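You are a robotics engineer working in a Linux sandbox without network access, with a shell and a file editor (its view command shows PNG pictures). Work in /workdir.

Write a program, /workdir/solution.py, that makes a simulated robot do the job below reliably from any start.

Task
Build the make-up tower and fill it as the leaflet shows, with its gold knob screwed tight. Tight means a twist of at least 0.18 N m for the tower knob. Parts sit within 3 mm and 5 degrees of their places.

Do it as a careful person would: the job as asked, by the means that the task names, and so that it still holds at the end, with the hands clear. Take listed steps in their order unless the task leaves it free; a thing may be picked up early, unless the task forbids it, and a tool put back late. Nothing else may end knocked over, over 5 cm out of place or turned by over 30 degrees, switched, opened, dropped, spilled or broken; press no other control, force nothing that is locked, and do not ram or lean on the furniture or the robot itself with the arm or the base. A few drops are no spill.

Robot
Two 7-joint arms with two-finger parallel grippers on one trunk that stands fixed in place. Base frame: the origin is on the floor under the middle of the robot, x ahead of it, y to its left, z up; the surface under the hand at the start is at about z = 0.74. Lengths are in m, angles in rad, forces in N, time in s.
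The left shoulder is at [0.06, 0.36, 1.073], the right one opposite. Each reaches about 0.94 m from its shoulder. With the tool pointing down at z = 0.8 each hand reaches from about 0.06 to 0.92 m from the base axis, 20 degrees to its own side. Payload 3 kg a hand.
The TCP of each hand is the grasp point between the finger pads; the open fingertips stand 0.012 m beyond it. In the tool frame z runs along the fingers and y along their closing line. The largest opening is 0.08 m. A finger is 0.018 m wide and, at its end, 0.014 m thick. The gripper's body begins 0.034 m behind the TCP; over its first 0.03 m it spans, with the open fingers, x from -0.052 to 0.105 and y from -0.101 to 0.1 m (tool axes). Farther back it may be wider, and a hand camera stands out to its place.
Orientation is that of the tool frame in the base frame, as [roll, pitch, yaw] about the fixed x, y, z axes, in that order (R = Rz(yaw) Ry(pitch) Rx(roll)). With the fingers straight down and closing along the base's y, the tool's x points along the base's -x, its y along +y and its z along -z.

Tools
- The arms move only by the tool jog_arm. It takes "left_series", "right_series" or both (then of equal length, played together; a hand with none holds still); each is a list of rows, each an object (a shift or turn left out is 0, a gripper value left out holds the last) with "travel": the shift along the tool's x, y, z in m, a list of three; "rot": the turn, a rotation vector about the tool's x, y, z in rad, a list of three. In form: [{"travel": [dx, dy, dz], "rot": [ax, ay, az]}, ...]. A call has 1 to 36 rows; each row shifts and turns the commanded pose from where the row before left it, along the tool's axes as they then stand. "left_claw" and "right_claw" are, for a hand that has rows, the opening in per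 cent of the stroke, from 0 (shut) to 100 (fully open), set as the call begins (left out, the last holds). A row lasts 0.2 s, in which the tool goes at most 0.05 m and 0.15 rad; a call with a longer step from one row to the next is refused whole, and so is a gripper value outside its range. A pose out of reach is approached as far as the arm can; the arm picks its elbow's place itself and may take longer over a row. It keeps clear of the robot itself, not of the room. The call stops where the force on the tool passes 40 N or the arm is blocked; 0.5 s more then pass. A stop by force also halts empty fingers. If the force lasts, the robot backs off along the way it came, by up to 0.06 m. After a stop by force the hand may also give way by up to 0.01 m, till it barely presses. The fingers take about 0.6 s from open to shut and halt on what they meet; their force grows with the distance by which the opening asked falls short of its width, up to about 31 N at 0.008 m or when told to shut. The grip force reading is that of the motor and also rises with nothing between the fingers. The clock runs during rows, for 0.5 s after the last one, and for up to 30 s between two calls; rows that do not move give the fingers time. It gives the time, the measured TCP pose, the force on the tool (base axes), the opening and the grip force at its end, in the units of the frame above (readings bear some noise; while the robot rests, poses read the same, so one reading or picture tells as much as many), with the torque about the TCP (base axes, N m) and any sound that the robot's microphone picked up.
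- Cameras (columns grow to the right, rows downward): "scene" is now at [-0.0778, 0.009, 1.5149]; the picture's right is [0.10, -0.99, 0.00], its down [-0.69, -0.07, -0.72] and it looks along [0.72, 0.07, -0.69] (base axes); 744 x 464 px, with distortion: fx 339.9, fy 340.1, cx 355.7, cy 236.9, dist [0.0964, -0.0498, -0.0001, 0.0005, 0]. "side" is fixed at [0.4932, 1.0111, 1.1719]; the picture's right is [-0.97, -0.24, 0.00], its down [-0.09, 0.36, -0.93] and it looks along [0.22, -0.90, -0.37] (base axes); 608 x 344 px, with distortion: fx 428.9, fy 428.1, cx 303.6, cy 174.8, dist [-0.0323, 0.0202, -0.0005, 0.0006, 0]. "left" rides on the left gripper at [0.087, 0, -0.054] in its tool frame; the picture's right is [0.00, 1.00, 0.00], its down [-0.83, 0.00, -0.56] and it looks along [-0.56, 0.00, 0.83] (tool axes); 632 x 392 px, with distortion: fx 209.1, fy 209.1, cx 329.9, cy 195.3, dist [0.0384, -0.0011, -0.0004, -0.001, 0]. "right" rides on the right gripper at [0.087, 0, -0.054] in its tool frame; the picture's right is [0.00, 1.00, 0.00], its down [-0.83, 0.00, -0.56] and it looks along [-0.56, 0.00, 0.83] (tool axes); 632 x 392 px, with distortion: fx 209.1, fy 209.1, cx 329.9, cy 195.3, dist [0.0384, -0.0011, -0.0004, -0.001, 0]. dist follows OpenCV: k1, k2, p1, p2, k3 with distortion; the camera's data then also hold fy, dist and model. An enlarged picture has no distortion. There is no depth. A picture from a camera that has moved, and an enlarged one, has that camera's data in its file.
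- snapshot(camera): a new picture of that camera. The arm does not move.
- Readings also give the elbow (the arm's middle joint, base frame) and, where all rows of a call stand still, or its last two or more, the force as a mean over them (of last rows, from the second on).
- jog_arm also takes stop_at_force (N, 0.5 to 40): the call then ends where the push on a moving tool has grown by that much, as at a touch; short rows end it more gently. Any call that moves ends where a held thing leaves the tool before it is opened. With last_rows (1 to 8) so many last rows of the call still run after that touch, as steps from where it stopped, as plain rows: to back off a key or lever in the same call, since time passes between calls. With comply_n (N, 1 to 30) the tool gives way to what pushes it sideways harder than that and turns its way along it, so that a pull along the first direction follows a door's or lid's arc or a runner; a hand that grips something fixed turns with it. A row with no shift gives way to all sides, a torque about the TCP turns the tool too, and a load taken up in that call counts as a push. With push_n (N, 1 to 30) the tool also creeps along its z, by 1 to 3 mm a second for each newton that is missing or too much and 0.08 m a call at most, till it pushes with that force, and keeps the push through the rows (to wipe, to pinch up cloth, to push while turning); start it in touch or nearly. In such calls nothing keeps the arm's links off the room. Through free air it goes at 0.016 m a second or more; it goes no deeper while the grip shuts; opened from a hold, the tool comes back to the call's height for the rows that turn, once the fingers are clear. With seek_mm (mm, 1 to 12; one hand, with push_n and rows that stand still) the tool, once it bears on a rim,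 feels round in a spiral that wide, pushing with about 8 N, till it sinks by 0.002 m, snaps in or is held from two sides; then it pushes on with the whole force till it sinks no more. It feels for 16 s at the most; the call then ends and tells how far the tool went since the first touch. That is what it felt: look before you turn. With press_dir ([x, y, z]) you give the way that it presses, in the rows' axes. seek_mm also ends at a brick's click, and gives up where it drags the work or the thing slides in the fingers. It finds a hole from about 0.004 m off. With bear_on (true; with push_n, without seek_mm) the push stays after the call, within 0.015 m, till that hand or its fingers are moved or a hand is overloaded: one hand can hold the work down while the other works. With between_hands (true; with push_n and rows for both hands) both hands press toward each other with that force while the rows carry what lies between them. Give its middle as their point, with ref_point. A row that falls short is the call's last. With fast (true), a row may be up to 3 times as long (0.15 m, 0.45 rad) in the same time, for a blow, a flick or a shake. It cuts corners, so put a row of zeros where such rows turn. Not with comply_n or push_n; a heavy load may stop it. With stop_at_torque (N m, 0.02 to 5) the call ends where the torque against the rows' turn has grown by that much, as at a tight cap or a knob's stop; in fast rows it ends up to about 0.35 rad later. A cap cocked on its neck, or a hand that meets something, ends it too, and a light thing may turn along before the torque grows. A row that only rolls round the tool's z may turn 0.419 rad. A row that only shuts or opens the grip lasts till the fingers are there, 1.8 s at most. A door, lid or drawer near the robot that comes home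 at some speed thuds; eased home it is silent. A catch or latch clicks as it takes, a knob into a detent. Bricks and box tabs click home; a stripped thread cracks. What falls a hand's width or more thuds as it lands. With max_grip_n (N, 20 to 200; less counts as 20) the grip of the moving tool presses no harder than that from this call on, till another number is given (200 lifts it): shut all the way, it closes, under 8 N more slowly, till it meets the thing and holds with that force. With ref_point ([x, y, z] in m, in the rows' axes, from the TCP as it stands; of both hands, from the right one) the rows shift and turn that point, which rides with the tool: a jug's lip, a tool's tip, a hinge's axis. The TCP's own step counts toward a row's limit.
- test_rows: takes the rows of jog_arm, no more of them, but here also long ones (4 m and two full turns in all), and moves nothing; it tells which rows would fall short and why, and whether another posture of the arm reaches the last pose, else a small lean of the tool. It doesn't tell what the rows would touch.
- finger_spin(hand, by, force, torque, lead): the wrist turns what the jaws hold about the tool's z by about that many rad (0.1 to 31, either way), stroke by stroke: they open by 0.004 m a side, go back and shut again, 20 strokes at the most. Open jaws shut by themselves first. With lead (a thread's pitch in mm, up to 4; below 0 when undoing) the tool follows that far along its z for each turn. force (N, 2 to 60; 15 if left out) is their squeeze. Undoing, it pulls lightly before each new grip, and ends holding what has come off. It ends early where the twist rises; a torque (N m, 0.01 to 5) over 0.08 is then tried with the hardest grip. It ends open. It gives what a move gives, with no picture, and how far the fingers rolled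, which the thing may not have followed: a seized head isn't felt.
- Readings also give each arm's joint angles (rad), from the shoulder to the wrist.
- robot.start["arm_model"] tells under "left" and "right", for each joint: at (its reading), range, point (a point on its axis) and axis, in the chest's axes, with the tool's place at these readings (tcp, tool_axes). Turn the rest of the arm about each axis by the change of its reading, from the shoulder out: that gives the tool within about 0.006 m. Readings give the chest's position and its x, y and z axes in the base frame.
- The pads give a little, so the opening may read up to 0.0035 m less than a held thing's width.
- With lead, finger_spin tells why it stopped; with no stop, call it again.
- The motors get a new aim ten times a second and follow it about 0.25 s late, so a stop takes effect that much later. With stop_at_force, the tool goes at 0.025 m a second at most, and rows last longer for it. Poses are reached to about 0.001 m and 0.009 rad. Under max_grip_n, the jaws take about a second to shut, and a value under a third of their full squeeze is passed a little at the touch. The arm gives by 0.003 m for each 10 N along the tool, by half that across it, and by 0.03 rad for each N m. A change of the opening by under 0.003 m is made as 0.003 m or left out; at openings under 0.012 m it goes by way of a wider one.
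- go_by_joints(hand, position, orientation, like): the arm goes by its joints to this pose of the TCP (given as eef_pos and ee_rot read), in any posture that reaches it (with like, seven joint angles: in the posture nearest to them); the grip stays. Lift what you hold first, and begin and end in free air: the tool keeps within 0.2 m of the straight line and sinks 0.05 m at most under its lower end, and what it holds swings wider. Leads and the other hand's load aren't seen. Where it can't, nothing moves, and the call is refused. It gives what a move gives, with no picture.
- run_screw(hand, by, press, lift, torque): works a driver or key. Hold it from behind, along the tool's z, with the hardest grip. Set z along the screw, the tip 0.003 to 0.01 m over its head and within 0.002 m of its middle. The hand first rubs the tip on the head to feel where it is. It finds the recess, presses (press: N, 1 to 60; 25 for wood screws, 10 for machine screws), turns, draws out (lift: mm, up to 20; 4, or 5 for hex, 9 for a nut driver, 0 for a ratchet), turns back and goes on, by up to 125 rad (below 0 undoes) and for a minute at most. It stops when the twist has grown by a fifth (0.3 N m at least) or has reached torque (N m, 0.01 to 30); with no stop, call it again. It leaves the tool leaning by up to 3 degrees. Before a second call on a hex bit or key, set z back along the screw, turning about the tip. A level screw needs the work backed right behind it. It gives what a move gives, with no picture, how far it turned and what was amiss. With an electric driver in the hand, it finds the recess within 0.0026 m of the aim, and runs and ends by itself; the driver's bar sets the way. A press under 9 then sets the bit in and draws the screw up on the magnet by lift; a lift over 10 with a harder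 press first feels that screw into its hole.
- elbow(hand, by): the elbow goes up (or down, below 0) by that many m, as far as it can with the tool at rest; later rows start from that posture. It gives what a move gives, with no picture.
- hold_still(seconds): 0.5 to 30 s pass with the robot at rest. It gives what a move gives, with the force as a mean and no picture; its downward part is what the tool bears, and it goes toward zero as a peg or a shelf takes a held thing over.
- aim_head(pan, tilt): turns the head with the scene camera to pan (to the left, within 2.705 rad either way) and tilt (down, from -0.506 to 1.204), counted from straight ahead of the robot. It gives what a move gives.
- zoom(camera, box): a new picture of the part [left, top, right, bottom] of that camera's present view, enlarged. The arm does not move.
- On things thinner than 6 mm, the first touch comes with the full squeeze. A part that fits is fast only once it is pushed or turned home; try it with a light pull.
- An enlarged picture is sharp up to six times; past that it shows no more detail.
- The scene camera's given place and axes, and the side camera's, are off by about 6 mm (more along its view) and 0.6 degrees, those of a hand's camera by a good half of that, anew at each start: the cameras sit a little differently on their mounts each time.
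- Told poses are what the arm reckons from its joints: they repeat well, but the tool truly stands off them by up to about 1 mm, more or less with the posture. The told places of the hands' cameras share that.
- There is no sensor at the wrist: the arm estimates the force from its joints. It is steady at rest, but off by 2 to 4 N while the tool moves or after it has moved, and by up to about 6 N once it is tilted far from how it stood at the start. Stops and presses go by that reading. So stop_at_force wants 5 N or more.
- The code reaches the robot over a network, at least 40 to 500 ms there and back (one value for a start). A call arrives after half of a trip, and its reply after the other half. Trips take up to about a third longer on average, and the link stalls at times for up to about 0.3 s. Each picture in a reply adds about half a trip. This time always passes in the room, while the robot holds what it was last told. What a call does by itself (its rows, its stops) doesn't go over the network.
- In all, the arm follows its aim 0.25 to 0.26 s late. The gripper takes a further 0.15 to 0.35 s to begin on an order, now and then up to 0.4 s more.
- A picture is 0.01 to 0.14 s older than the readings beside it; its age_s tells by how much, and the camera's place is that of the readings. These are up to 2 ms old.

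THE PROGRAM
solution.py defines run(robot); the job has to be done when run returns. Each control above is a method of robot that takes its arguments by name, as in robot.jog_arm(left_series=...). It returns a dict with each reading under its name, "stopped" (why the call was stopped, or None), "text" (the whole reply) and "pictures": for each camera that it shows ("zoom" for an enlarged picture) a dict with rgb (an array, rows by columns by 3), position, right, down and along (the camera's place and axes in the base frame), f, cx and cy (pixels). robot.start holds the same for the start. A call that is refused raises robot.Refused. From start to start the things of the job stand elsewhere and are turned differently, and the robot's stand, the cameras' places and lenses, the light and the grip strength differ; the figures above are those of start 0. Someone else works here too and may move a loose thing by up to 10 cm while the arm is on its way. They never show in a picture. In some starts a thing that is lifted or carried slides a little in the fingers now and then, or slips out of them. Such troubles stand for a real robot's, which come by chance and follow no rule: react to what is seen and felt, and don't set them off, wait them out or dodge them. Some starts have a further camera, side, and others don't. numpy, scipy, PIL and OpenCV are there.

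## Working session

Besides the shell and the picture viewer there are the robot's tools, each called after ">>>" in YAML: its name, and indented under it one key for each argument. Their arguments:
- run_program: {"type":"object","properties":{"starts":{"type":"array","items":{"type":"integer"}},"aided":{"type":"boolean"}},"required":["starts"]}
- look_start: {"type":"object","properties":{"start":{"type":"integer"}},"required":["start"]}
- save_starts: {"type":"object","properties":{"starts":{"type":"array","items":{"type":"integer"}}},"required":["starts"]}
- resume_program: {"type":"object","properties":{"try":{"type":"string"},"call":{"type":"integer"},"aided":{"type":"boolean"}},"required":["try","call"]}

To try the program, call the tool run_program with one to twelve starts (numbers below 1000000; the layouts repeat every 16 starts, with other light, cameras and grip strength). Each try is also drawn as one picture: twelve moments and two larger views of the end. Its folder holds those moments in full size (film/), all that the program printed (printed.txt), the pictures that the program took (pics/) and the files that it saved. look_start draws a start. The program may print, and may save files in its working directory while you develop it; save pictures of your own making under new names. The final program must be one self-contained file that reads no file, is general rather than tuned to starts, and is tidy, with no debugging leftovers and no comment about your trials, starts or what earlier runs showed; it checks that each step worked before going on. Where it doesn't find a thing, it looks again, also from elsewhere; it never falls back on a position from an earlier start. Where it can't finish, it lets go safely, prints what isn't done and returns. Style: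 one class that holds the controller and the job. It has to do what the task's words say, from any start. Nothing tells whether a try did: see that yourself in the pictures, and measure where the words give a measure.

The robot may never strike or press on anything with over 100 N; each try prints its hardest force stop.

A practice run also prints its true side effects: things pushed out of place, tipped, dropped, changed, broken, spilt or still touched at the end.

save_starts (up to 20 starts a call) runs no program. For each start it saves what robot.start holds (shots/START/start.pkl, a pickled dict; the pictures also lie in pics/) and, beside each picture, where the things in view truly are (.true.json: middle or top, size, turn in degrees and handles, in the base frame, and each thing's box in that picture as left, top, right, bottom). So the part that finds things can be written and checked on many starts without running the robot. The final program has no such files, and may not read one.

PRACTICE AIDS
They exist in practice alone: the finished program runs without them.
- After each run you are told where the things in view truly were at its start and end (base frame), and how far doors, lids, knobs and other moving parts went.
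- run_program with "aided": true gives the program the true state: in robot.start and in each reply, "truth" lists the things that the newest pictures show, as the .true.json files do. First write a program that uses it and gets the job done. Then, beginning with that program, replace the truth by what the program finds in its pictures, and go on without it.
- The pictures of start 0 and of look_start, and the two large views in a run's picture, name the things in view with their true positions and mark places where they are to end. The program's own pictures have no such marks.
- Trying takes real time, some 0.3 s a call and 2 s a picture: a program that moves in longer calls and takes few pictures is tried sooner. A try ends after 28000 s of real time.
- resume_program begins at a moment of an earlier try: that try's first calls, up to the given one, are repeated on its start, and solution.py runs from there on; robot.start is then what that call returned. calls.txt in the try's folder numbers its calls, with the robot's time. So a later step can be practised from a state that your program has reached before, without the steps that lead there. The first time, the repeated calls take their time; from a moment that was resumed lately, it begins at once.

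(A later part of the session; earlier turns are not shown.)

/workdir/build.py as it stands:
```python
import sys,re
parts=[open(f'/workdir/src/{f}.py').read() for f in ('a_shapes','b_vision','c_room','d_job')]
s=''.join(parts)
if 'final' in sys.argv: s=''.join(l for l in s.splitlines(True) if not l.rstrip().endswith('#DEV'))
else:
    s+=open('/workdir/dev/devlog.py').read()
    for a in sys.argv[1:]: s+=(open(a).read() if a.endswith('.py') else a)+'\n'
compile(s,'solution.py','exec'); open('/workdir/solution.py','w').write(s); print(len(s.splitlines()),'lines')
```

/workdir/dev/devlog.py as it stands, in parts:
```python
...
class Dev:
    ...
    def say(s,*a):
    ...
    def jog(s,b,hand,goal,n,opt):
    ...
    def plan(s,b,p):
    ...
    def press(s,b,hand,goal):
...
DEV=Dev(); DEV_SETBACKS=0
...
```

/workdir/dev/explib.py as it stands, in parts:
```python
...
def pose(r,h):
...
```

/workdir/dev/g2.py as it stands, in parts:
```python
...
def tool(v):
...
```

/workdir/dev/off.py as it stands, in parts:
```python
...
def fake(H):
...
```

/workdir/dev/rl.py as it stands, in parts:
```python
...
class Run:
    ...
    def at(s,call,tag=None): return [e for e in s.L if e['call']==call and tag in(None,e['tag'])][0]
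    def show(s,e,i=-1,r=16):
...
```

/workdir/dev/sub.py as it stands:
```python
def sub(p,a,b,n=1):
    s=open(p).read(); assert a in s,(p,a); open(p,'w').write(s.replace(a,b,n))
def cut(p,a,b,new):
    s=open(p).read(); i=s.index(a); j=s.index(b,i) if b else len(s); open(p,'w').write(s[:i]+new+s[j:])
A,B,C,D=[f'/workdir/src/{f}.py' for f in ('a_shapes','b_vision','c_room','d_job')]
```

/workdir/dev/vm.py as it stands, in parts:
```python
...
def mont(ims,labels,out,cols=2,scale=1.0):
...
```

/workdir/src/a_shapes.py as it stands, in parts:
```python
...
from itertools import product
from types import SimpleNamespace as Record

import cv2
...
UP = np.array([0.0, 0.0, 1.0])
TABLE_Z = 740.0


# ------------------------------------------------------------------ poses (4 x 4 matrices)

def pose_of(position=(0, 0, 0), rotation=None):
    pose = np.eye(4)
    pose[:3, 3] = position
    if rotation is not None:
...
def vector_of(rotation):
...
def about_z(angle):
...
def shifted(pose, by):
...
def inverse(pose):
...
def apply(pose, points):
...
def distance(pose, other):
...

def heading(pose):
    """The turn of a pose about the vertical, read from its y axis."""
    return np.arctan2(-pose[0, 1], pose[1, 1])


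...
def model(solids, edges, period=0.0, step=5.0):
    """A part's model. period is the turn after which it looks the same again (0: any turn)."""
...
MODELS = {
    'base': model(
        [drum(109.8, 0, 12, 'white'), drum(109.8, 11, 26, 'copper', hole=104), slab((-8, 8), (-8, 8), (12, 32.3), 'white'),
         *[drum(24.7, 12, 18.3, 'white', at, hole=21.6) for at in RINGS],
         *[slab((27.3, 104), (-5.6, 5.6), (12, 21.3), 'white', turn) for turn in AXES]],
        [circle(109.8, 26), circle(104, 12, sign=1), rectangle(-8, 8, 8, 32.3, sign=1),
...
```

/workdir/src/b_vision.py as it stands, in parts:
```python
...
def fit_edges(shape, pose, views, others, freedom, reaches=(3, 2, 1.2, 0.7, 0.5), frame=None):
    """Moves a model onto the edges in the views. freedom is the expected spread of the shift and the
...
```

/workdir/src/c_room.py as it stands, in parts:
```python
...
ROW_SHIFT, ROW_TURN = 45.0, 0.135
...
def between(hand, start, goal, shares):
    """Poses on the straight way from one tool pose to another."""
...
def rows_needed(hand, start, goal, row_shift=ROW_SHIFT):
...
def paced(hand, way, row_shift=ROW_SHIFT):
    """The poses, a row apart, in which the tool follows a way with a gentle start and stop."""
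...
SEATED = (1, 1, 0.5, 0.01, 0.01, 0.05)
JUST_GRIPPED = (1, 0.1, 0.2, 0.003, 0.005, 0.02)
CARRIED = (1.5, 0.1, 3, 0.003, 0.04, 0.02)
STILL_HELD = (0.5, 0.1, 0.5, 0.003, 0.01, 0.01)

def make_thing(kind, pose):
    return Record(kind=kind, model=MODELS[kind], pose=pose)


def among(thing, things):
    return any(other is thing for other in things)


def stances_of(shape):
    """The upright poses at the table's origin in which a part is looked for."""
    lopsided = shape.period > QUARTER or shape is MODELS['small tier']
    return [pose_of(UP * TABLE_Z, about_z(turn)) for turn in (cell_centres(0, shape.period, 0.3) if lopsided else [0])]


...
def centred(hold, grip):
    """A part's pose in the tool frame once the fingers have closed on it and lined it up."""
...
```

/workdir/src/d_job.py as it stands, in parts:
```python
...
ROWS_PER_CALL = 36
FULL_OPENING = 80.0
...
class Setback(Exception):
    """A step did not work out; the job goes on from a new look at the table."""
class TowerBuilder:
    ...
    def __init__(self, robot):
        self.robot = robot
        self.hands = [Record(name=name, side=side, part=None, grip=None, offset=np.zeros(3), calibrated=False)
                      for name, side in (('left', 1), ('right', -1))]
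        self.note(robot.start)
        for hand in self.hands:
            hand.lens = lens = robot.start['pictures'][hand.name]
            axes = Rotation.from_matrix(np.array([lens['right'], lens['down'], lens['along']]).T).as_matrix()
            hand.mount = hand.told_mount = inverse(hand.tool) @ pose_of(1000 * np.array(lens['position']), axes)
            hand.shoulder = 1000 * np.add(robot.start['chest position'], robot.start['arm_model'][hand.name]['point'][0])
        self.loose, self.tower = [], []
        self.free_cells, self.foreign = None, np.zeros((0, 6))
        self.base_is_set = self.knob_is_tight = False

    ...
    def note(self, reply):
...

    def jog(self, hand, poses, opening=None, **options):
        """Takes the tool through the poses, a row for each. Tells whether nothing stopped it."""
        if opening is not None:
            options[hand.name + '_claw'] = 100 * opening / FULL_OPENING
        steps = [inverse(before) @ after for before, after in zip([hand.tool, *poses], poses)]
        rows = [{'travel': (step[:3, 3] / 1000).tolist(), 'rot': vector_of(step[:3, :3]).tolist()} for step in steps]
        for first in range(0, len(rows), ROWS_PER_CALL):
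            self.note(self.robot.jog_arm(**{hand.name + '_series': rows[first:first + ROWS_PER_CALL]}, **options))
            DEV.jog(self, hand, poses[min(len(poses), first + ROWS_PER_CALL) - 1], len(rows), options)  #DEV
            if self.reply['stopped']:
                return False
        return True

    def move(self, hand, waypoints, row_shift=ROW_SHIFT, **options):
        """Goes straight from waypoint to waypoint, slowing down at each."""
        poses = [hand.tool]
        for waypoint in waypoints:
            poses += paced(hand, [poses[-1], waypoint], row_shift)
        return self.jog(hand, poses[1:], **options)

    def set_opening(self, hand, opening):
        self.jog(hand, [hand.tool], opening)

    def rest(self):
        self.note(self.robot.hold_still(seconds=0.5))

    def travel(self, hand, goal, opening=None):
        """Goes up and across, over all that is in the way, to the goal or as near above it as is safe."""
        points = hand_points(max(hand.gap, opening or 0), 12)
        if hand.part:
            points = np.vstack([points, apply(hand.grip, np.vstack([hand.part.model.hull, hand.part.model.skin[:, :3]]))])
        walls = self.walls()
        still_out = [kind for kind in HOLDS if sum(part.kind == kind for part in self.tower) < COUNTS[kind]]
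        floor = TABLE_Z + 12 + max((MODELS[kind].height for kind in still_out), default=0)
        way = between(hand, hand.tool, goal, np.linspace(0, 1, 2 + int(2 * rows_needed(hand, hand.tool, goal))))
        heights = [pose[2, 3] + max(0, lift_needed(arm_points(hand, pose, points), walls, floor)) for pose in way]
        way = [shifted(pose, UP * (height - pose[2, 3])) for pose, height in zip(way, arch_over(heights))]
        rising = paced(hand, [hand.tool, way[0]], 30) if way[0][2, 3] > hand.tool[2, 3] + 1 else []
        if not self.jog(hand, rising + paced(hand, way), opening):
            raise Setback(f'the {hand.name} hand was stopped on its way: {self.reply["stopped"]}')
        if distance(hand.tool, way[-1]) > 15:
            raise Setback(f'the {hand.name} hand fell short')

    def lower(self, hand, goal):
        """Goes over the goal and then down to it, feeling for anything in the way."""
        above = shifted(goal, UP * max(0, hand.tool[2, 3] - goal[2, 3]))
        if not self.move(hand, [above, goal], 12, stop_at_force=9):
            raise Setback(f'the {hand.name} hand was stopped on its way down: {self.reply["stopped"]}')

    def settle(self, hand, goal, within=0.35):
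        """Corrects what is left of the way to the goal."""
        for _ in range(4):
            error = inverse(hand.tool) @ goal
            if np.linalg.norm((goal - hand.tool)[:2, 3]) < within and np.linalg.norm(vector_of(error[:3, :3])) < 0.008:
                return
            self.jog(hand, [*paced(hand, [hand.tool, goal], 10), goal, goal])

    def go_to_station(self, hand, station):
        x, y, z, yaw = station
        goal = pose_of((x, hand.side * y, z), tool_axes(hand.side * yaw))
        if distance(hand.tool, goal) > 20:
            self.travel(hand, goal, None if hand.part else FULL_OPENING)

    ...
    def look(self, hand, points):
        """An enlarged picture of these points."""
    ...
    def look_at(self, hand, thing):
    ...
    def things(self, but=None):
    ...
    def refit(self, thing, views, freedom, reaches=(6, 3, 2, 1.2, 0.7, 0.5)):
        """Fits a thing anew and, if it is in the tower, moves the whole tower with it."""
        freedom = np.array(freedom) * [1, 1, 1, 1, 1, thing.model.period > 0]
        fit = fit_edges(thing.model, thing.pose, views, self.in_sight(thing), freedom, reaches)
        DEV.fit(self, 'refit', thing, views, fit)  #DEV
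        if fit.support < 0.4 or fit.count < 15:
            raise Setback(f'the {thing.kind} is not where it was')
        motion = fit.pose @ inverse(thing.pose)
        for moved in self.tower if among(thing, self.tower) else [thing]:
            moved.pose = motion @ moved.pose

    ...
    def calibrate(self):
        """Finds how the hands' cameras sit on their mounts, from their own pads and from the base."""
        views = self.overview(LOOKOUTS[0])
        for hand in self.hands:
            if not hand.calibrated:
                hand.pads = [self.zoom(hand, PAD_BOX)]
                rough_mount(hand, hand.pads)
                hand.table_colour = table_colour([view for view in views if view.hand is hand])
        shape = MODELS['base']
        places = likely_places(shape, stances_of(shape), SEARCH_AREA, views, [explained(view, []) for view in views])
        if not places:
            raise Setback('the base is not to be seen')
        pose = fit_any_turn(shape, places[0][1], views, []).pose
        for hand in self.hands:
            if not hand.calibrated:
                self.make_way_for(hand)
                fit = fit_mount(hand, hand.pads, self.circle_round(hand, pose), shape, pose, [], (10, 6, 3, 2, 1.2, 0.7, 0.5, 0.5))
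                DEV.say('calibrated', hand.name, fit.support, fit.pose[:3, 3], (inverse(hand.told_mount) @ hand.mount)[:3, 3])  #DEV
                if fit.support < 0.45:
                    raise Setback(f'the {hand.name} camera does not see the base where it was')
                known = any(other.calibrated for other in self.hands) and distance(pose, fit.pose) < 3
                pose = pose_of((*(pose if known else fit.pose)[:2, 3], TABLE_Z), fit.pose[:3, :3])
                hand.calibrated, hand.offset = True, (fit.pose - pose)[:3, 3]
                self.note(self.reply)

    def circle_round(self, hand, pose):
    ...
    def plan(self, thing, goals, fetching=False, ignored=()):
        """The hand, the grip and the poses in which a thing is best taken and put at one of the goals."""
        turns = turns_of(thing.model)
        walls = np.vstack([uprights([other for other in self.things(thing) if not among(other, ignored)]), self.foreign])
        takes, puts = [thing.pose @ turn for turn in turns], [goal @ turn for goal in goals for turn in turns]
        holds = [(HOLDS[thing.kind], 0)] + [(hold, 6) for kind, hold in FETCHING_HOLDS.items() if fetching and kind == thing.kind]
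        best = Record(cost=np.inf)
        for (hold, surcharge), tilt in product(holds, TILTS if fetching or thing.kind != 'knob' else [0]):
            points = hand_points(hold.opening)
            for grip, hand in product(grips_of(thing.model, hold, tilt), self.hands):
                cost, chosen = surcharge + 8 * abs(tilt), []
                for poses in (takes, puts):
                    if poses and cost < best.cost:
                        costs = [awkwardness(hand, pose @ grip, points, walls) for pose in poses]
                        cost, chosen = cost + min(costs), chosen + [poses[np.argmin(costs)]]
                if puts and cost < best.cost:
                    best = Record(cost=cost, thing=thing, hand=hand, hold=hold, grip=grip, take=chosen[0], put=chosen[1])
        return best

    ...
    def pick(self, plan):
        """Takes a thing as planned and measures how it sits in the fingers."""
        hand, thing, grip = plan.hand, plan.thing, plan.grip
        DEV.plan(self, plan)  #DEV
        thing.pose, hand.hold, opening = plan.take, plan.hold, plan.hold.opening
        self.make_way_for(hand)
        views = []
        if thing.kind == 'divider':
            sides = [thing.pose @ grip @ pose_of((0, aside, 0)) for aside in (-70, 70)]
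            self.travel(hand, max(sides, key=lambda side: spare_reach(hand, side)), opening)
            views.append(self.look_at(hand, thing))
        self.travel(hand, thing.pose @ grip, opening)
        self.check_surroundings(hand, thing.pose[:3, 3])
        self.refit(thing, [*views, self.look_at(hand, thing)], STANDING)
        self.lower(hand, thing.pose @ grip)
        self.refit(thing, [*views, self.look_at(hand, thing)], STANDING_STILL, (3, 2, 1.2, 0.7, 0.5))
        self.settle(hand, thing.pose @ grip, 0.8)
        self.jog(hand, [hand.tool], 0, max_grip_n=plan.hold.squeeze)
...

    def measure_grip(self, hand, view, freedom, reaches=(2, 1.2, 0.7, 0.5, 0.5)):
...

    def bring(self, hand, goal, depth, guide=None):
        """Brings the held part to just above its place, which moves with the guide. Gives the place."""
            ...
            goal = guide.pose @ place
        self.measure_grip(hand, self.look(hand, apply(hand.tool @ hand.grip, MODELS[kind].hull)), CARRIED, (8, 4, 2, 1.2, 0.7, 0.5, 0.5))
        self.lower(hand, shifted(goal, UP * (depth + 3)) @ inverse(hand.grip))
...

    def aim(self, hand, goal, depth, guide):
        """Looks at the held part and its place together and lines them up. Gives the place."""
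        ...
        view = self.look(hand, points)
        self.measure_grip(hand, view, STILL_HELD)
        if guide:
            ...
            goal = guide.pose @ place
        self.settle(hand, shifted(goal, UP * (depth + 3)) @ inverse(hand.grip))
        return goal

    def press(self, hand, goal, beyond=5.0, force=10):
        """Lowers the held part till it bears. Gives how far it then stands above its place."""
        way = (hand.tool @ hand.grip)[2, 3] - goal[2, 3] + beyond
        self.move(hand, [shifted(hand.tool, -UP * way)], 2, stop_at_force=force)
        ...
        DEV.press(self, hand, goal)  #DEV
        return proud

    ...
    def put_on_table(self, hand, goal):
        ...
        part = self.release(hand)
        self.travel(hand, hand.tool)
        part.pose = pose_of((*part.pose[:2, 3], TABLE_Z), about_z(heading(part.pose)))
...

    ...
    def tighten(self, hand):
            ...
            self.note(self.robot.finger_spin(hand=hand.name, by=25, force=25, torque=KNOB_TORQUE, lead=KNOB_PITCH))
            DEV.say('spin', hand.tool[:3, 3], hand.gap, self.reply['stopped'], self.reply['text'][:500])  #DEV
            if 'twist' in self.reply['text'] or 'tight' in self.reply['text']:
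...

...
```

```bash
cd /workdir; cat > /tmp/e.py <<'E'
exec(open('/workdir/dev/sub.py').read())
sub(A,"from types import SimpleNamespace as Record\n","from types import SimpleNamespace\n")
sub(A,"TABLE_Z = 740.0\n\n","TABLE_Z = 740.0\n\n\nclass Record(SimpleNamespace):\n    \"\"\"A bundle of named values that equals only itself.\"\"\"\n    __eq__, __ne__, __hash__ = object.__eq__, object.__ne__, object.__hash__\n\n")
cut(C,"def among(","def stances_of","")
sub(D,"if among(thing, self.tower) else","if thing in self.tower else")
sub(D,"if not among(other, ignored)]","if other not in ignored]")
sub(D,"            hand.lens = lens =","            hand.aim = hand.tool\n            hand.lens = lens =")
cut(D,"    def jog(self","    def rest(self",'''    def jog(self, hand, poses, opening=None, **options):
        """Takes the tool through the poses, a row for each. Tells whether nothing stopped it."""
        if opening is not None:
            options[hand.name + '_claw'] = 100 * opening / FULL_OPENING
        for first in range(0, len(poses), ROWS_PER_CALL):
            batch = poses[first:first + ROWS_PER_CALL]
            steps = [inverse(before) @ after for before, after in zip([hand.aim, *batch], batch)]
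            rows = [{'travel': (step[:3, 3] / 1000).tolist(), 'rot': vector_of(step[:3, :3]).tolist()} for step in steps]
            self.note(self.robot.jog_arm(**{hand.name + '_series': rows}, **options))
            DEV.jog(self, hand, batch[-1], len(rows), options)  #DEV
            hand.aim = hand.tool if self.reply['stopped'] else batch[-1]
            if self.reply['stopped']:
                return False
        return True

    def move(self, hand, waypoints, row_shift=ROW_SHIFT, **options):
        """Goes straight from waypoint to waypoint, slowing down at each."""
        poses = [hand.aim]
        for waypoint in waypoints:
            poses += paced(hand, [poses[-1], waypoint], row_shift)
        return self.jog(hand, poses[1:], **options)

    def set_opening(self, hand, opening, **options):
        self.jog(hand, [hand.aim], opening, **options)

''')
sub(D,"way = between(hand, hand.tool, goal, np.linspace(0, 1, 2 + int(2 * rows_needed(hand, hand.tool, goal))))","way = between(hand, hand.aim, goal, np.linspace(0, 1, 2 + int(2 * rows_needed(hand, hand.aim, goal))))")
sub(D,"rising = paced(hand, [hand.tool, way[0]], 30) if way[0][2, 3] > hand.tool[2, 3] + 1 else []","rising = paced(hand, [hand.aim, way[0]], 30) if way[0][2, 3] > hand.aim[2, 3] + 1 else []")
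sub(D,"""        if distance(hand.tool, way[-1]) > 15:
""","""        if distance(hand.tool, hand.aim) > 2 or angle_between(hand.tool, hand.aim) > 0.02:
            hand.aim = hand.tool
        if distance(hand.tool, way[-1]) > 15:
""")
sub(A,"def heading(pose):","def angle_between(pose, other):\n    return np.linalg.norm(vector_of(pose[:3, :3].T @ other[:3, :3]))\n\n\ndef heading(pose):")
sub(D,"max(0, hand.tool[2, 3] - goal[2, 3]))","max(0, hand.aim[2, 3] - goal[2, 3]))")
cut(D,"    def settle(","    def go_to_station","")
sub(D,"""                hand.calibrated, hand.offset = True, (fit.pose - pose)[:3, 3]
""","""                hand.calibrated, hand.offset = True, (fit.pose - pose)[:3, 3]
                hand.aim = shifted(hand.aim, -hand.offset)
""")
cut(D,"        self.settle(hand, thing.pose @ grip, 0.8)","    def bring(",'''        if distance(hand.tool, thing.pose @ grip) > 1:
            self.move(hand, [thing.pose @ grip], 5)
        self.set_opening(hand, 0, max_grip_n=plan.hold.squeeze)
        if not -3.8 < hand.gap - plan.hold.width < 1.5:
            raise Setback(f'the fingers did not close on the {thing.kind}')
        self.loose.remove(thing)
        hand.part, hand.grip = thing, centred(plan.hold, inverse(hand.tool) @ thing.pose)
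        hand.seen_grip = hand.grip
        hand.seen_grip = self.see_grip(hand, self.look_at(hand, thing))

    def see_grip(self, hand, view, reaches=(2, 1.2, 0.7, 0.5, 0.5)):
        """The held part's pose in the tool frame, as the view shows it."""
        part = hand.part
        part.pose = hand.tool @ hand.seen_grip
        frame = pose_of(hand.tool[:3, 3], about_z(heading(hand.tool)))
        freedom = np.array(HELD) * [1, 1, 1, 1, 1, part.model.period > 0]
        fit = fit_edges(part.model, part.pose, [view], self.things(), freedom, reaches, frame)
        DEV.fit(self, 'grip', part, [view], fit, frame)  #DEV
        if fit.support < 0.4:
            raise Setback(f'the {part.kind} does not sit in the fingers as it should')
        return inverse(hand.tool) @ fit.pose

    def follow_grip(self, hand, view, reaches=(2, 1.2, 0.7, 0.5, 0.5)):
        """Allows for how far the held part has slid in the fingers since the last look at it."""
        seen_grip = self.see_grip(hand, view, reaches)
        hand.grip, hand.seen_grip = seen_grip @ inverse(hand.seen_grip) @ hand.grip, seen_grip

''')
sub(D,"self.measure_grip(hand, self.look(hand, apply(hand.tool @ hand.grip, MODELS[kind].hull)), CARRIED, (8,","self.follow_grip(hand, self.look(hand, apply(hand.tool @ hand.grip, MODELS[kind].hull)), (8,")
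sub(D,"self.measure_grip(hand, view, STILL_HELD)","self.follow_grip(hand, view)")
sub(D,"        self.settle(hand, shifted(goal, UP * (depth + 3)) @ inverse(hand.grip))\n","        self.move(hand, [shifted(goal, UP * (depth + 3)) @ inverse(hand.grip)], 5)\n")
cut(D,"        way = (hand.tool @ hand.grip)[2, 3] - goal","        return proud",'''        self.move(hand, [shifted(goal, -UP * beyond) @ inverse(hand.grip)], 2, stop_at_force=force)
        proud = (hand.tool @ hand.grip)[2, 3] - goal[2, 3]
        DEV.press(self, hand, goal)  #DEV
        if hand.tool[2, 3] > hand.aim[2, 3] + 1:
            self.move(hand, [shifted(hand.aim, UP * (hand.tool - hand.aim)[2, 3])])
''')
sub(D,"self.travel(hand, hand.tool)","self.travel(hand, hand.aim)",5)
sub(D,"            DEV.say('spin'","            hand.aim = hand.tool\n            DEV.say('spin'")
cut(C,"JUST_GRIPPED =","\n\ndef make_thing","HELD = (1.5, 0.1, 1.5, 0.003, 0.03, 0.02)\n")
E
python /tmp/e.py; python build.py; cat > /tmp/v.py <<'E'
exec(open('/workdir/dev/rl.py').read())
R=Run('012_start9'); mont([R.show(R.at(91,'refit')),R.show(R.at(117,'refit'))],range(2),'/tmp/m.png',1,2.0)
E
cat dev/vm.py; python /tmp/v.py
```

```text
1550 lines
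import pickle, sys, numpy as np
from PIL import Image, ImageDraw
def mont(ims,labels,out,cols=2,scale=1.0):
    ims=[Image.fromarray(i) for i in ims]
    w=int(max(i.width for i in ims)*scale);h=int(max(i.height for i in ims)*scale)
    rows=(len(ims)+cols-1)//cols
    W=Image.new('RGB',(w*cols,h*rows))
    for k,im in enumerate(ims):
        im=im.resize((int(im.width*scale),int(im.height*scale)),Image.LANCZOS)
        ImageDraw.Draw(im).text((3,3),str(labels[k]),fill=(255,255,0))
        W.paste(im,((k%cols)*w,(k//cols)*h))
    W.save(out)
if __name__=='__main__':
    V=pickle.load(open(sys.argv[1],'rb'))
    idx=[int(a) for a in sys.argv[4:]]
    if not idx:
        print([(i,v['tag']) for i,v in enumerate(V)])
    else: mont([V[i]['rgb'] for i in idx],[f"{i} {V[i]['tag']} f{V[i]['f']}" for i in idx],'/tmp/m.png',int(sys.argv[2]),float(sys.argv[3]))
```

View /tmp/m.png

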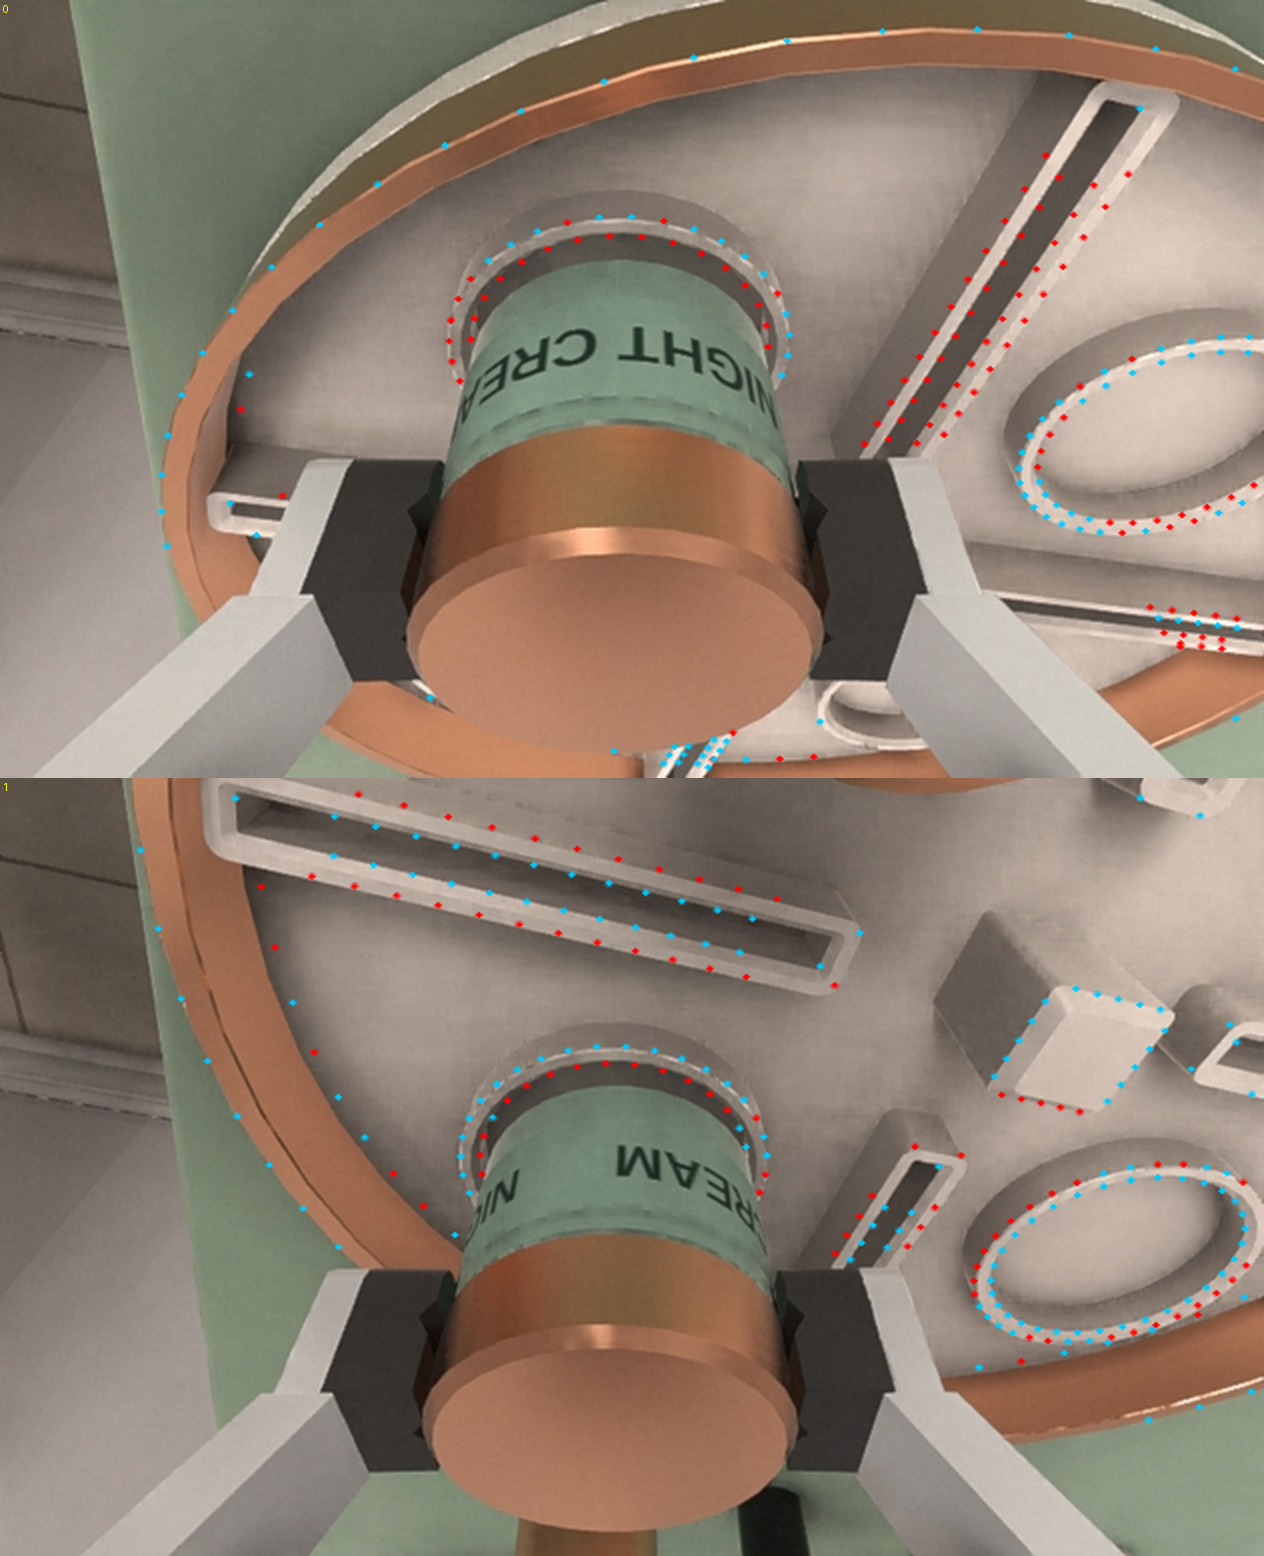

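```bash
cd /workdir; cat > /tmp/e.py <<'E'
exec(open('/workdir/dev/sub.py').read())
sub(D,"        if fit.support < 0.4 or fit.count < 15:","        if fit.support < 0.3 or fit.count < 15:")
E
python /tmp/e.py; python build.py
```

```text
1550 lines
```

>>> run_program:
  starts: [0,1,2,3,5,8]
  aided: true

```text
start 0: the program ran to its end; ended at 227 s after 137 calls; force stops 0; side effects: mt jar1 is still touched; picture: runs/014_start0/film.png
truly, at the start (base frame, m): tower base middle [0.778, 0.111, 0.757], turned -89.0 degrees; cream pot middle [0.895, 0.514, 0.76], turned 74.0 degrees; divider middle [0.633, 0.514, 0.771], turned -2.0 degrees; cream pot middle [0.612, 0.227, 0.76], turned -6.0 degrees; divider middle [0.632, 0.479, 0.771], turned -2.0 degrees; cream pot middle [0.606, 0.093, 0.76], turned -17.0 degrees; divider middle [0.631, 0.444, 0.771], turned -2.0 degrees; cream pot middle [0.71, 0.329, 0.76], turned -41.0 degrees; divider middle [0.629, 0.409, 0.771], turned -2.0 degrees; tower column middle [0.656, -0.261, 0.784], turned -144.0 degrees; large tier middle [0.855, 0.354, 0.791], turned -90.0 degrees; small tier middle [0.935, -0.248, 0.755], turned -4.0 degrees; serum bottle middle [0.835, -0.312, 0.767], turned -13.0 degrees; black lipstick middle [0.696, -0.347, 0.774], turned -21.0 degrees; serum bottle middle [0.682, -0.106, 0.767], turned 134.0 degrees; black lipstick middle [0.661, -0.045, 0.774], turned 106.0 degrees
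truly, at the end (base frame, m): tower base middle [0.658, 0.059, 0.757], turned -90.0 degrees; cream pot middle [0.895, 0.514, 0.76], turned 74.0 degrees; divider middle [0.633, 0.514, 0.771], turned -2.0 degrees; cream pot middle [0.449, 0.478, 1.139], turned 55.0 degrees; divider middle [0.632, 0.479, 0.771], turned -2.0 degrees; cream pot middle [0.623, 0.323, 0.76], turned 12.0 degrees; divider middle [0.631, 0.444, 0.771], turned -2.0 degrees; cream pot middle [0.71, 0.329, 0.76], turned -41.0 degrees; divider middle [0.629, 0.409, 0.771], turned -2.0 degrees; tower column middle [0.656, -0.261, 0.784], turned -144.0 degrees; large tier middle [0.855, 0.354, 0.791], turned -90.0 degrees; small tier middle [0.935, -0.248, 0.755], turned -4.0 degrees; serum bottle middle [0.835, -0.312, 0.767], turned -13.0 degrees; black lipstick middle [0.696, -0.347, 0.774], turned -21.0 degrees; serum bottle middle [0.682, -0.106, 0.767], turned 134.0 degrees; black lipstick middle [0.763, -0.098, 0.774], turned 92.0 degrees
Setback: a knob has been moved.

start 1: the program ran to its end; ended at 146 s after 86 calls; force stops 0; side effects: mt base is still touched; picture: runs/014_start1/film.png
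truly, at the start (base frame, m): tower base middle [0.768, -0.069, 0.757], turned -82.0 degrees; cream pot middle [0.716, 0.444, 0.76], turned 173.0 degrees; divider middle [0.65, 0.369, 0.771], turned 1.0 degrees; cream pot middle [0.597, -0.025, 0.76], turned -159.0 degrees; divider middle [0.651, 0.334, 0.771], turned 1.0 degrees; cream pot middle [0.786, 0.105, 0.76], turned -99.0 degrees; divider middle [0.651, 0.299, 0.771], turned 1.0 degrees; cream pot middle [0.681, 0.144, 0.76], turned -35.0 degrees; divider middle [0.651, 0.264, 0.771], turned 1.0 degrees; tower column middle [0.72, -0.31, 0.784], turned -96.0 degrees; large tier middle [0.828, 0.237, 0.791], turned -89.0 degrees; small tier middle [0.698, -0.547, 0.755], turned 108.0 degrees; serum bottle middle [0.652, -0.382, 0.767], turned -75.0 degrees; black lipstick middle [0.612, -0.149, 0.774], turned 37.0 degrees; serum bottle middle [0.706, -0.375, 0.767], turned -108.0 degrees; black lipstick middle [0.807, -0.245, 0.774], turned -179.0 degrees
truly, at the end (base frame, m): tower base middle [0.449, -0.481, 1.131], turned 180.0 degrees; cream pot middle [0.716, 0.444, 0.76], turned 173.0 degrees; divider middle [0.65, 0.369, 0.771], turned 1.0 degrees; cream pot middle [0.622, 0.182, 0.76], turned -144.0 degrees; divider middle [0.651, 0.334, 0.771], turned 1.0 degrees; cream pot middle [0.786, 0.105, 0.76], turned -99.0 degrees; divider middle [0.651, 0.299, 0.771], turned 1.0 degrees; cream pot middle [0.681, 0.144, 0.76], turned -35.0 degrees; divider middle [0.651, 0.264, 0.771], turned 1.0 degrees; tower column middle [0.72, -0.31, 0.784], turned -96.0 degrees; large tier middle [0.828, 0.237, 0.791], turned -89.0 degrees; small tier middle [0.698, -0.547, 0.755], turned 108.0 degrees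; serum bottle middle [0.652, -0.382, 0.767], turned -75.0 degrees; black lipstick middle [0.612, -0.149, 0.774], turned 37.0 degrees; serum bottle middle [0.706, -0.375, 0.767], turned -108.0 degrees; black lipstick middle [0.807, -0.245, 0.774], turned -179.0 degrees
Setback: a pot has been moved.

start 2: the program ran to its end; ended at 425 s after 287 calls; force stops 0; side effects: mt fin1 is still touched; picture: runs/014_start2/film.png
truly, at the start (base frame, m): tower base middle [0.76, 0.053, 0.757], turned -78.0 degrees; cream pot middle [0.586, 0.017, 0.76], turned 168.0 degrees; divider middle [0.655, 0.51, 0.771], turned 15.0 degrees; cream pot middle [0.586, 0.16, 0.76], turned -4.0 degrees; divider middle [0.664, 0.476, 0.771], turned 15.0 degrees; cream pot middle [0.652, 0.307, 0.76], turned -98.0 degrees; divider middle [0.673, 0.442, 0.771], turned 15.0 degrees; cream pot middle [0.662, 0.234, 0.76], turned -74.0 degrees; divider middle [0.682, 0.408, 0.771], turned 15.0 degrees; tower column middle [0.783, -0.332, 0.784], turned -59.0 degrees; large tier middle [0.855, 0.305, 0.791], turned -93.0 degrees; small tier middle [0.903, -0.192, 0.755], turned 82.0 degrees; serum bottle middle [0.656, -0.147, 0.767], turned 36.0 degrees; black lipstick middle [0.732, -0.312, 0.774], turned 25.0 degrees; serum bottle middle [0.783, -0.396, 0.767], turned 172.0 degrees; black lipstick middle [0.58, -0.077, 0.774], turned 152.0 degrees
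truly, at the end (base frame, m): tower base middle [0.673, 0.032, 0.757], turned -90.0 degrees; cream pot middle [0.719, -0.015, 0.772], turned -161.0 degrees; divider middle [0.673, 0.099, 0.775], turned -90.0 degrees; cream pot middle [0.627, -0.014, 0.772], turned -19.0 degrees; divider middle [0.45, 0.484, 1.135], turned 0.0 degrees; cream pot middle [0.72, 0.08, 0.772], turned -129.0 degrees; divider middle [0.674, 0.44, 0.771], turned 15.0 degrees; cream pot middle [0.627, 0.079, 0.772], turned -88.0 degrees; divider middle [0.683, 0.406, 0.771], turned 15.0 degrees; tower column middle [0.783, -0.332, 0.784], turned -59.0 degrees; large tier middle [0.855, 0.305, 0.791], turned -93.0 degrees; small tier middle [0.903, -0.192, 0.755], turned 82.0 degrees; serum bottle middle [0.656, -0.147, 0.767], turned 36.0 degrees; black lipstick middle [0.732, -0.312, 0.774], turned 25.0 degrees; serum bottle middle [0.783, -0.396, 0.767], turned 172.0 degrees; black lipstick middle [0.58, -0.077, 0.774], turned 152.0 degrees
Setback: the divider does not go into its place.

start 3: the program ran to its end; ended at 383 s after 268 calls; force stops 0; side effects: none; picture: runs/014_start3/film.png
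truly, at the start (base frame, m): tower base middle [0.778, -0.075, 0.757], turned -105.0 degrees; cream pot middle [0.777, 0.319, 0.76], turned -102.0 degrees; divider middle [0.676, 0.34, 0.771], turned 6.0 degrees; cream pot middle [0.6, 0.169, 0.76], turned -113.0 degrees; divider middle [0.68, 0.305, 0.771], turned 6.0 degrees; cream pot middle [0.585, 0.266, 0.76], turned -91.0 degrees; divider middle [0.683, 0.271, 0.771], turned 6.0 degrees; cream pot middle [0.677, 0.11, 0.76], turned -44.0 degrees; divider middle [0.686, 0.236, 0.771], turned 6.0 degrees; tower column middle [0.689, -0.501, 0.784], turned 34.0 degrees; large tier middle [0.846, 0.178, 0.791], turned -88.0 degrees; small tier middle [0.808, -0.331, 0.755], turned -177.0 degrees; serum bottle middle [0.683, -0.325, 0.767], turned 155.0 degrees; black lipstick middle [0.62, -0.409, 0.774], turned 161.0 degrees; serum bottle middle [0.615, -0.358, 0.767], turned -83.0 degrees; black lipstick middle [0.741, -0.426, 0.774], turned 40.0 degrees
truly, at the end (base frame, m): tower base middle [0.672, -0.007, 0.757], turned -90.0 degrees; cream pot middle [0.625, -0.054, 0.772], turned -162.0 degrees; divider middle [0.671, -0.073, 0.775], turned -90.0 degrees; cream pot middle [0.718, -0.054, 0.772], turned -128.0 degrees; divider middle [0.68, 0.305, 0.771], turned 6.0 degrees; cream pot middle [0.719, 0.04, 0.772], turned -152.0 degrees; divider middle [0.683, 0.271, 0.771], turned 6.0 degrees; cream pot middle [0.625, 0.04, 0.772], turned -61.0 degrees; divider middle [0.686, 0.236, 0.771], turned 6.0 degrees; tower column middle [0.689, -0.501, 0.784], turned 34.0 degrees; large tier middle [0.846, 0.178, 0.791], turned -88.0 degrees; small tier middle [0.808, -0.331, 0.755], turned -177.0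 degrees; serum bottle middle [0.683, -0.325, 0.767], turned 155.0 degrees; black lipstick middle [0.62, -0.409, 0.774], turned 161.0 degrees; serum bottle middle [0.615, -0.358, 0.767], turned -83.0 degrees; black lipstick middle [0.741, -0.426, 0.774], turned 40.0 degrees
Setback: the divider does not sit in its place.

start 5: the program ran to its end; ended at 320 s after 226 calls; force stops 0; side effects: none; picture: runs/014_start5/film.png
truly, at the start (base frame, m): tower base middle [0.663, 0.01, 0.757], turned -130.0 degrees; cream pot middle [0.878, 0.152, 0.76], turned 44.0 degrees; divider middle [0.617, 0.35, 0.771], turned 3.0 degrees; cream pot middle [0.898, 0.279, 0.76], turned -115.0 degrees; divider middle [0.618, 0.315, 0.771], turned 3.0 degrees; cream pot middle [0.744, 0.25, 0.76], turned -111.0 degrees; divider middle [0.62, 0.28, 0.771], turned 3.0 degrees; cream pot middle [0.663, 0.537, 0.76], turned -134.0 degrees; divider middle [0.622, 0.245, 0.771], turned 3.0 degrees; tower column middle [0.658, -0.276, 0.784], turned -14.0 degrees; large tier middle [0.832, 0.429, 0.791], turned 171.0 degrees; small tier middle [0.845, -0.253, 0.755], turned -99.0 degrees; serum bottle middle [0.725, -0.338, 0.767], turned -159.0 degrees; black lipstick middle [0.599, -0.336, 0.774], turned -121.0 degrees; serum bottle middle [0.854, -0.488, 0.767], turned 14.0 degrees; black lipstick middle [0.62, -0.182, 0.774], turned -80.0 degrees
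truly, at the end (base frame, m): tower base middle [0.662, -0.002, 0.757], turned -90.0 degrees; cream pot middle [0.615, 0.045, 0.772], turned -3.0 degrees; divider middle [0.662, 0.065, 0.775], turned -90.0 degrees; cream pot middle [0.708, -0.049, 0.772], turned -162.0 degrees; divider middle [0.618, 0.316, 0.771], turned 4.0 degrees; cream pot middle [0.615, -0.049, 0.772], turned -142.0 degrees; divider middle [0.62, 0.281, 0.771], turned 3.0 degrees; cream pot middle [0.708, 0.044, 0.772], turned -178.0 degrees; divider middle [0.622, 0.246, 0.771], turned 4.0 degrees; tower column middle [0.658, -0.276, 0.784], turned -14.0 degrees; large tier middle [0.832, 0.429, 0.791], turned 171.0 degrees; small tier middle [0.845, -0.253, 0.755], turned -99.0 degrees; serum bottle middle [0.725, -0.338, 0.767], turned -159.0 degrees; black lipstick middle [0.599, -0.336, 0.774], turned -121.0 degrees; serum bottle middle [0.854, -0.488, 0.767], turned 14.0 degrees; black lipstick middle [0.62, -0.182, 0.774], turned -80.0 degrees
Setback: the divider does not sit in its place.

start 8: the program ran to its end; ended at 270 s after 132 calls; force stops 0; side effects: mt base is still touched; picture: runs/014_start8/film.png
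truly, at the start (base frame, m): tower base middle [0.82, -0.022, 0.757], turned -94.0 degrees; cream pot middle [0.696, 0.205, 0.76], turned -13.0 degrees; divider middle [0.671, 0.401, 0.771], turned 1.0 degrees; cream pot middle [0.65, 0.075, 0.76], turned 74.0 degrees; divider middle [0.672, 0.366, 0.771], turned 1.0 degrees; cream pot middle [0.804, 0.39, 0.76], turned 43.0 degrees; divider middle [0.672, 0.331, 0.771], turned 1.0 degrees; cream pot middle [0.628, -0.06, 0.76], turned -58.0 degrees; divider middle [0.673, 0.296, 0.771], turned 1.0 degrees; tower column middle [0.648, -0.354, 0.784], turned -28.0 degrees; large tier middle [0.84, 0.245, 0.791], turned -90.0 degrees; small tier middle [0.944, -0.297, 0.755], turned -86.0 degrees; serum bottle middle [0.624, -0.27, 0.767], turned -66.0 degrees; black lipstick middle [0.711, -0.253, 0.774], turned -134.0 degrees; serum bottle middle [0.666, -0.17, 0.767], turned -135.0 degrees; black lipstick middle [0.872, -0.466, 0.774], turned -132.0 degrees
truly, at the end (base frame, m): tower base middle [0.444, -0.481, 1.134], turned -90.0 degrees; cream pot middle [0.696, 0.205, 0.76], turned -13.0 degrees; divider middle [0.671, 0.401, 0.771], turned 1.0 degrees; cream pot middle [0.622, 0.182, 0.76], turned 118.0 degrees; divider middle [0.672, 0.366, 0.771], turned 1.0 degrees; cream pot middle [0.804, 0.39, 0.76], turned 43.0 degrees; divider middle [0.672, 0.331, 0.771], turned 1.0 degrees; cream pot middle [0.782, -0.197, 0.76], turned -88.0 degrees; divider middle [0.673, 0.296, 0.771], turned 1.0 degrees; tower column middle [0.648, -0.354, 0.784], turned -28.0 degrees; large tier middle [0.84, 0.245, 0.791], turned -90.0 degrees; small tier middle [0.944, -0.297, 0.755], turned -86.0 degrees; serum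 bottle middle [0.624, -0.27, 0.767], turned -66.0 degrees; black lipstick middle [0.711, -0.253, 0.774], turned -134.0 degrees; serum bottle middle [0.666, -0.17, 0.767], turned -135.0 degrees; black lipstick middle [0.872, -0.466, 0.774], turned -132.0 degrees
Setback: a pot has been moved.
```

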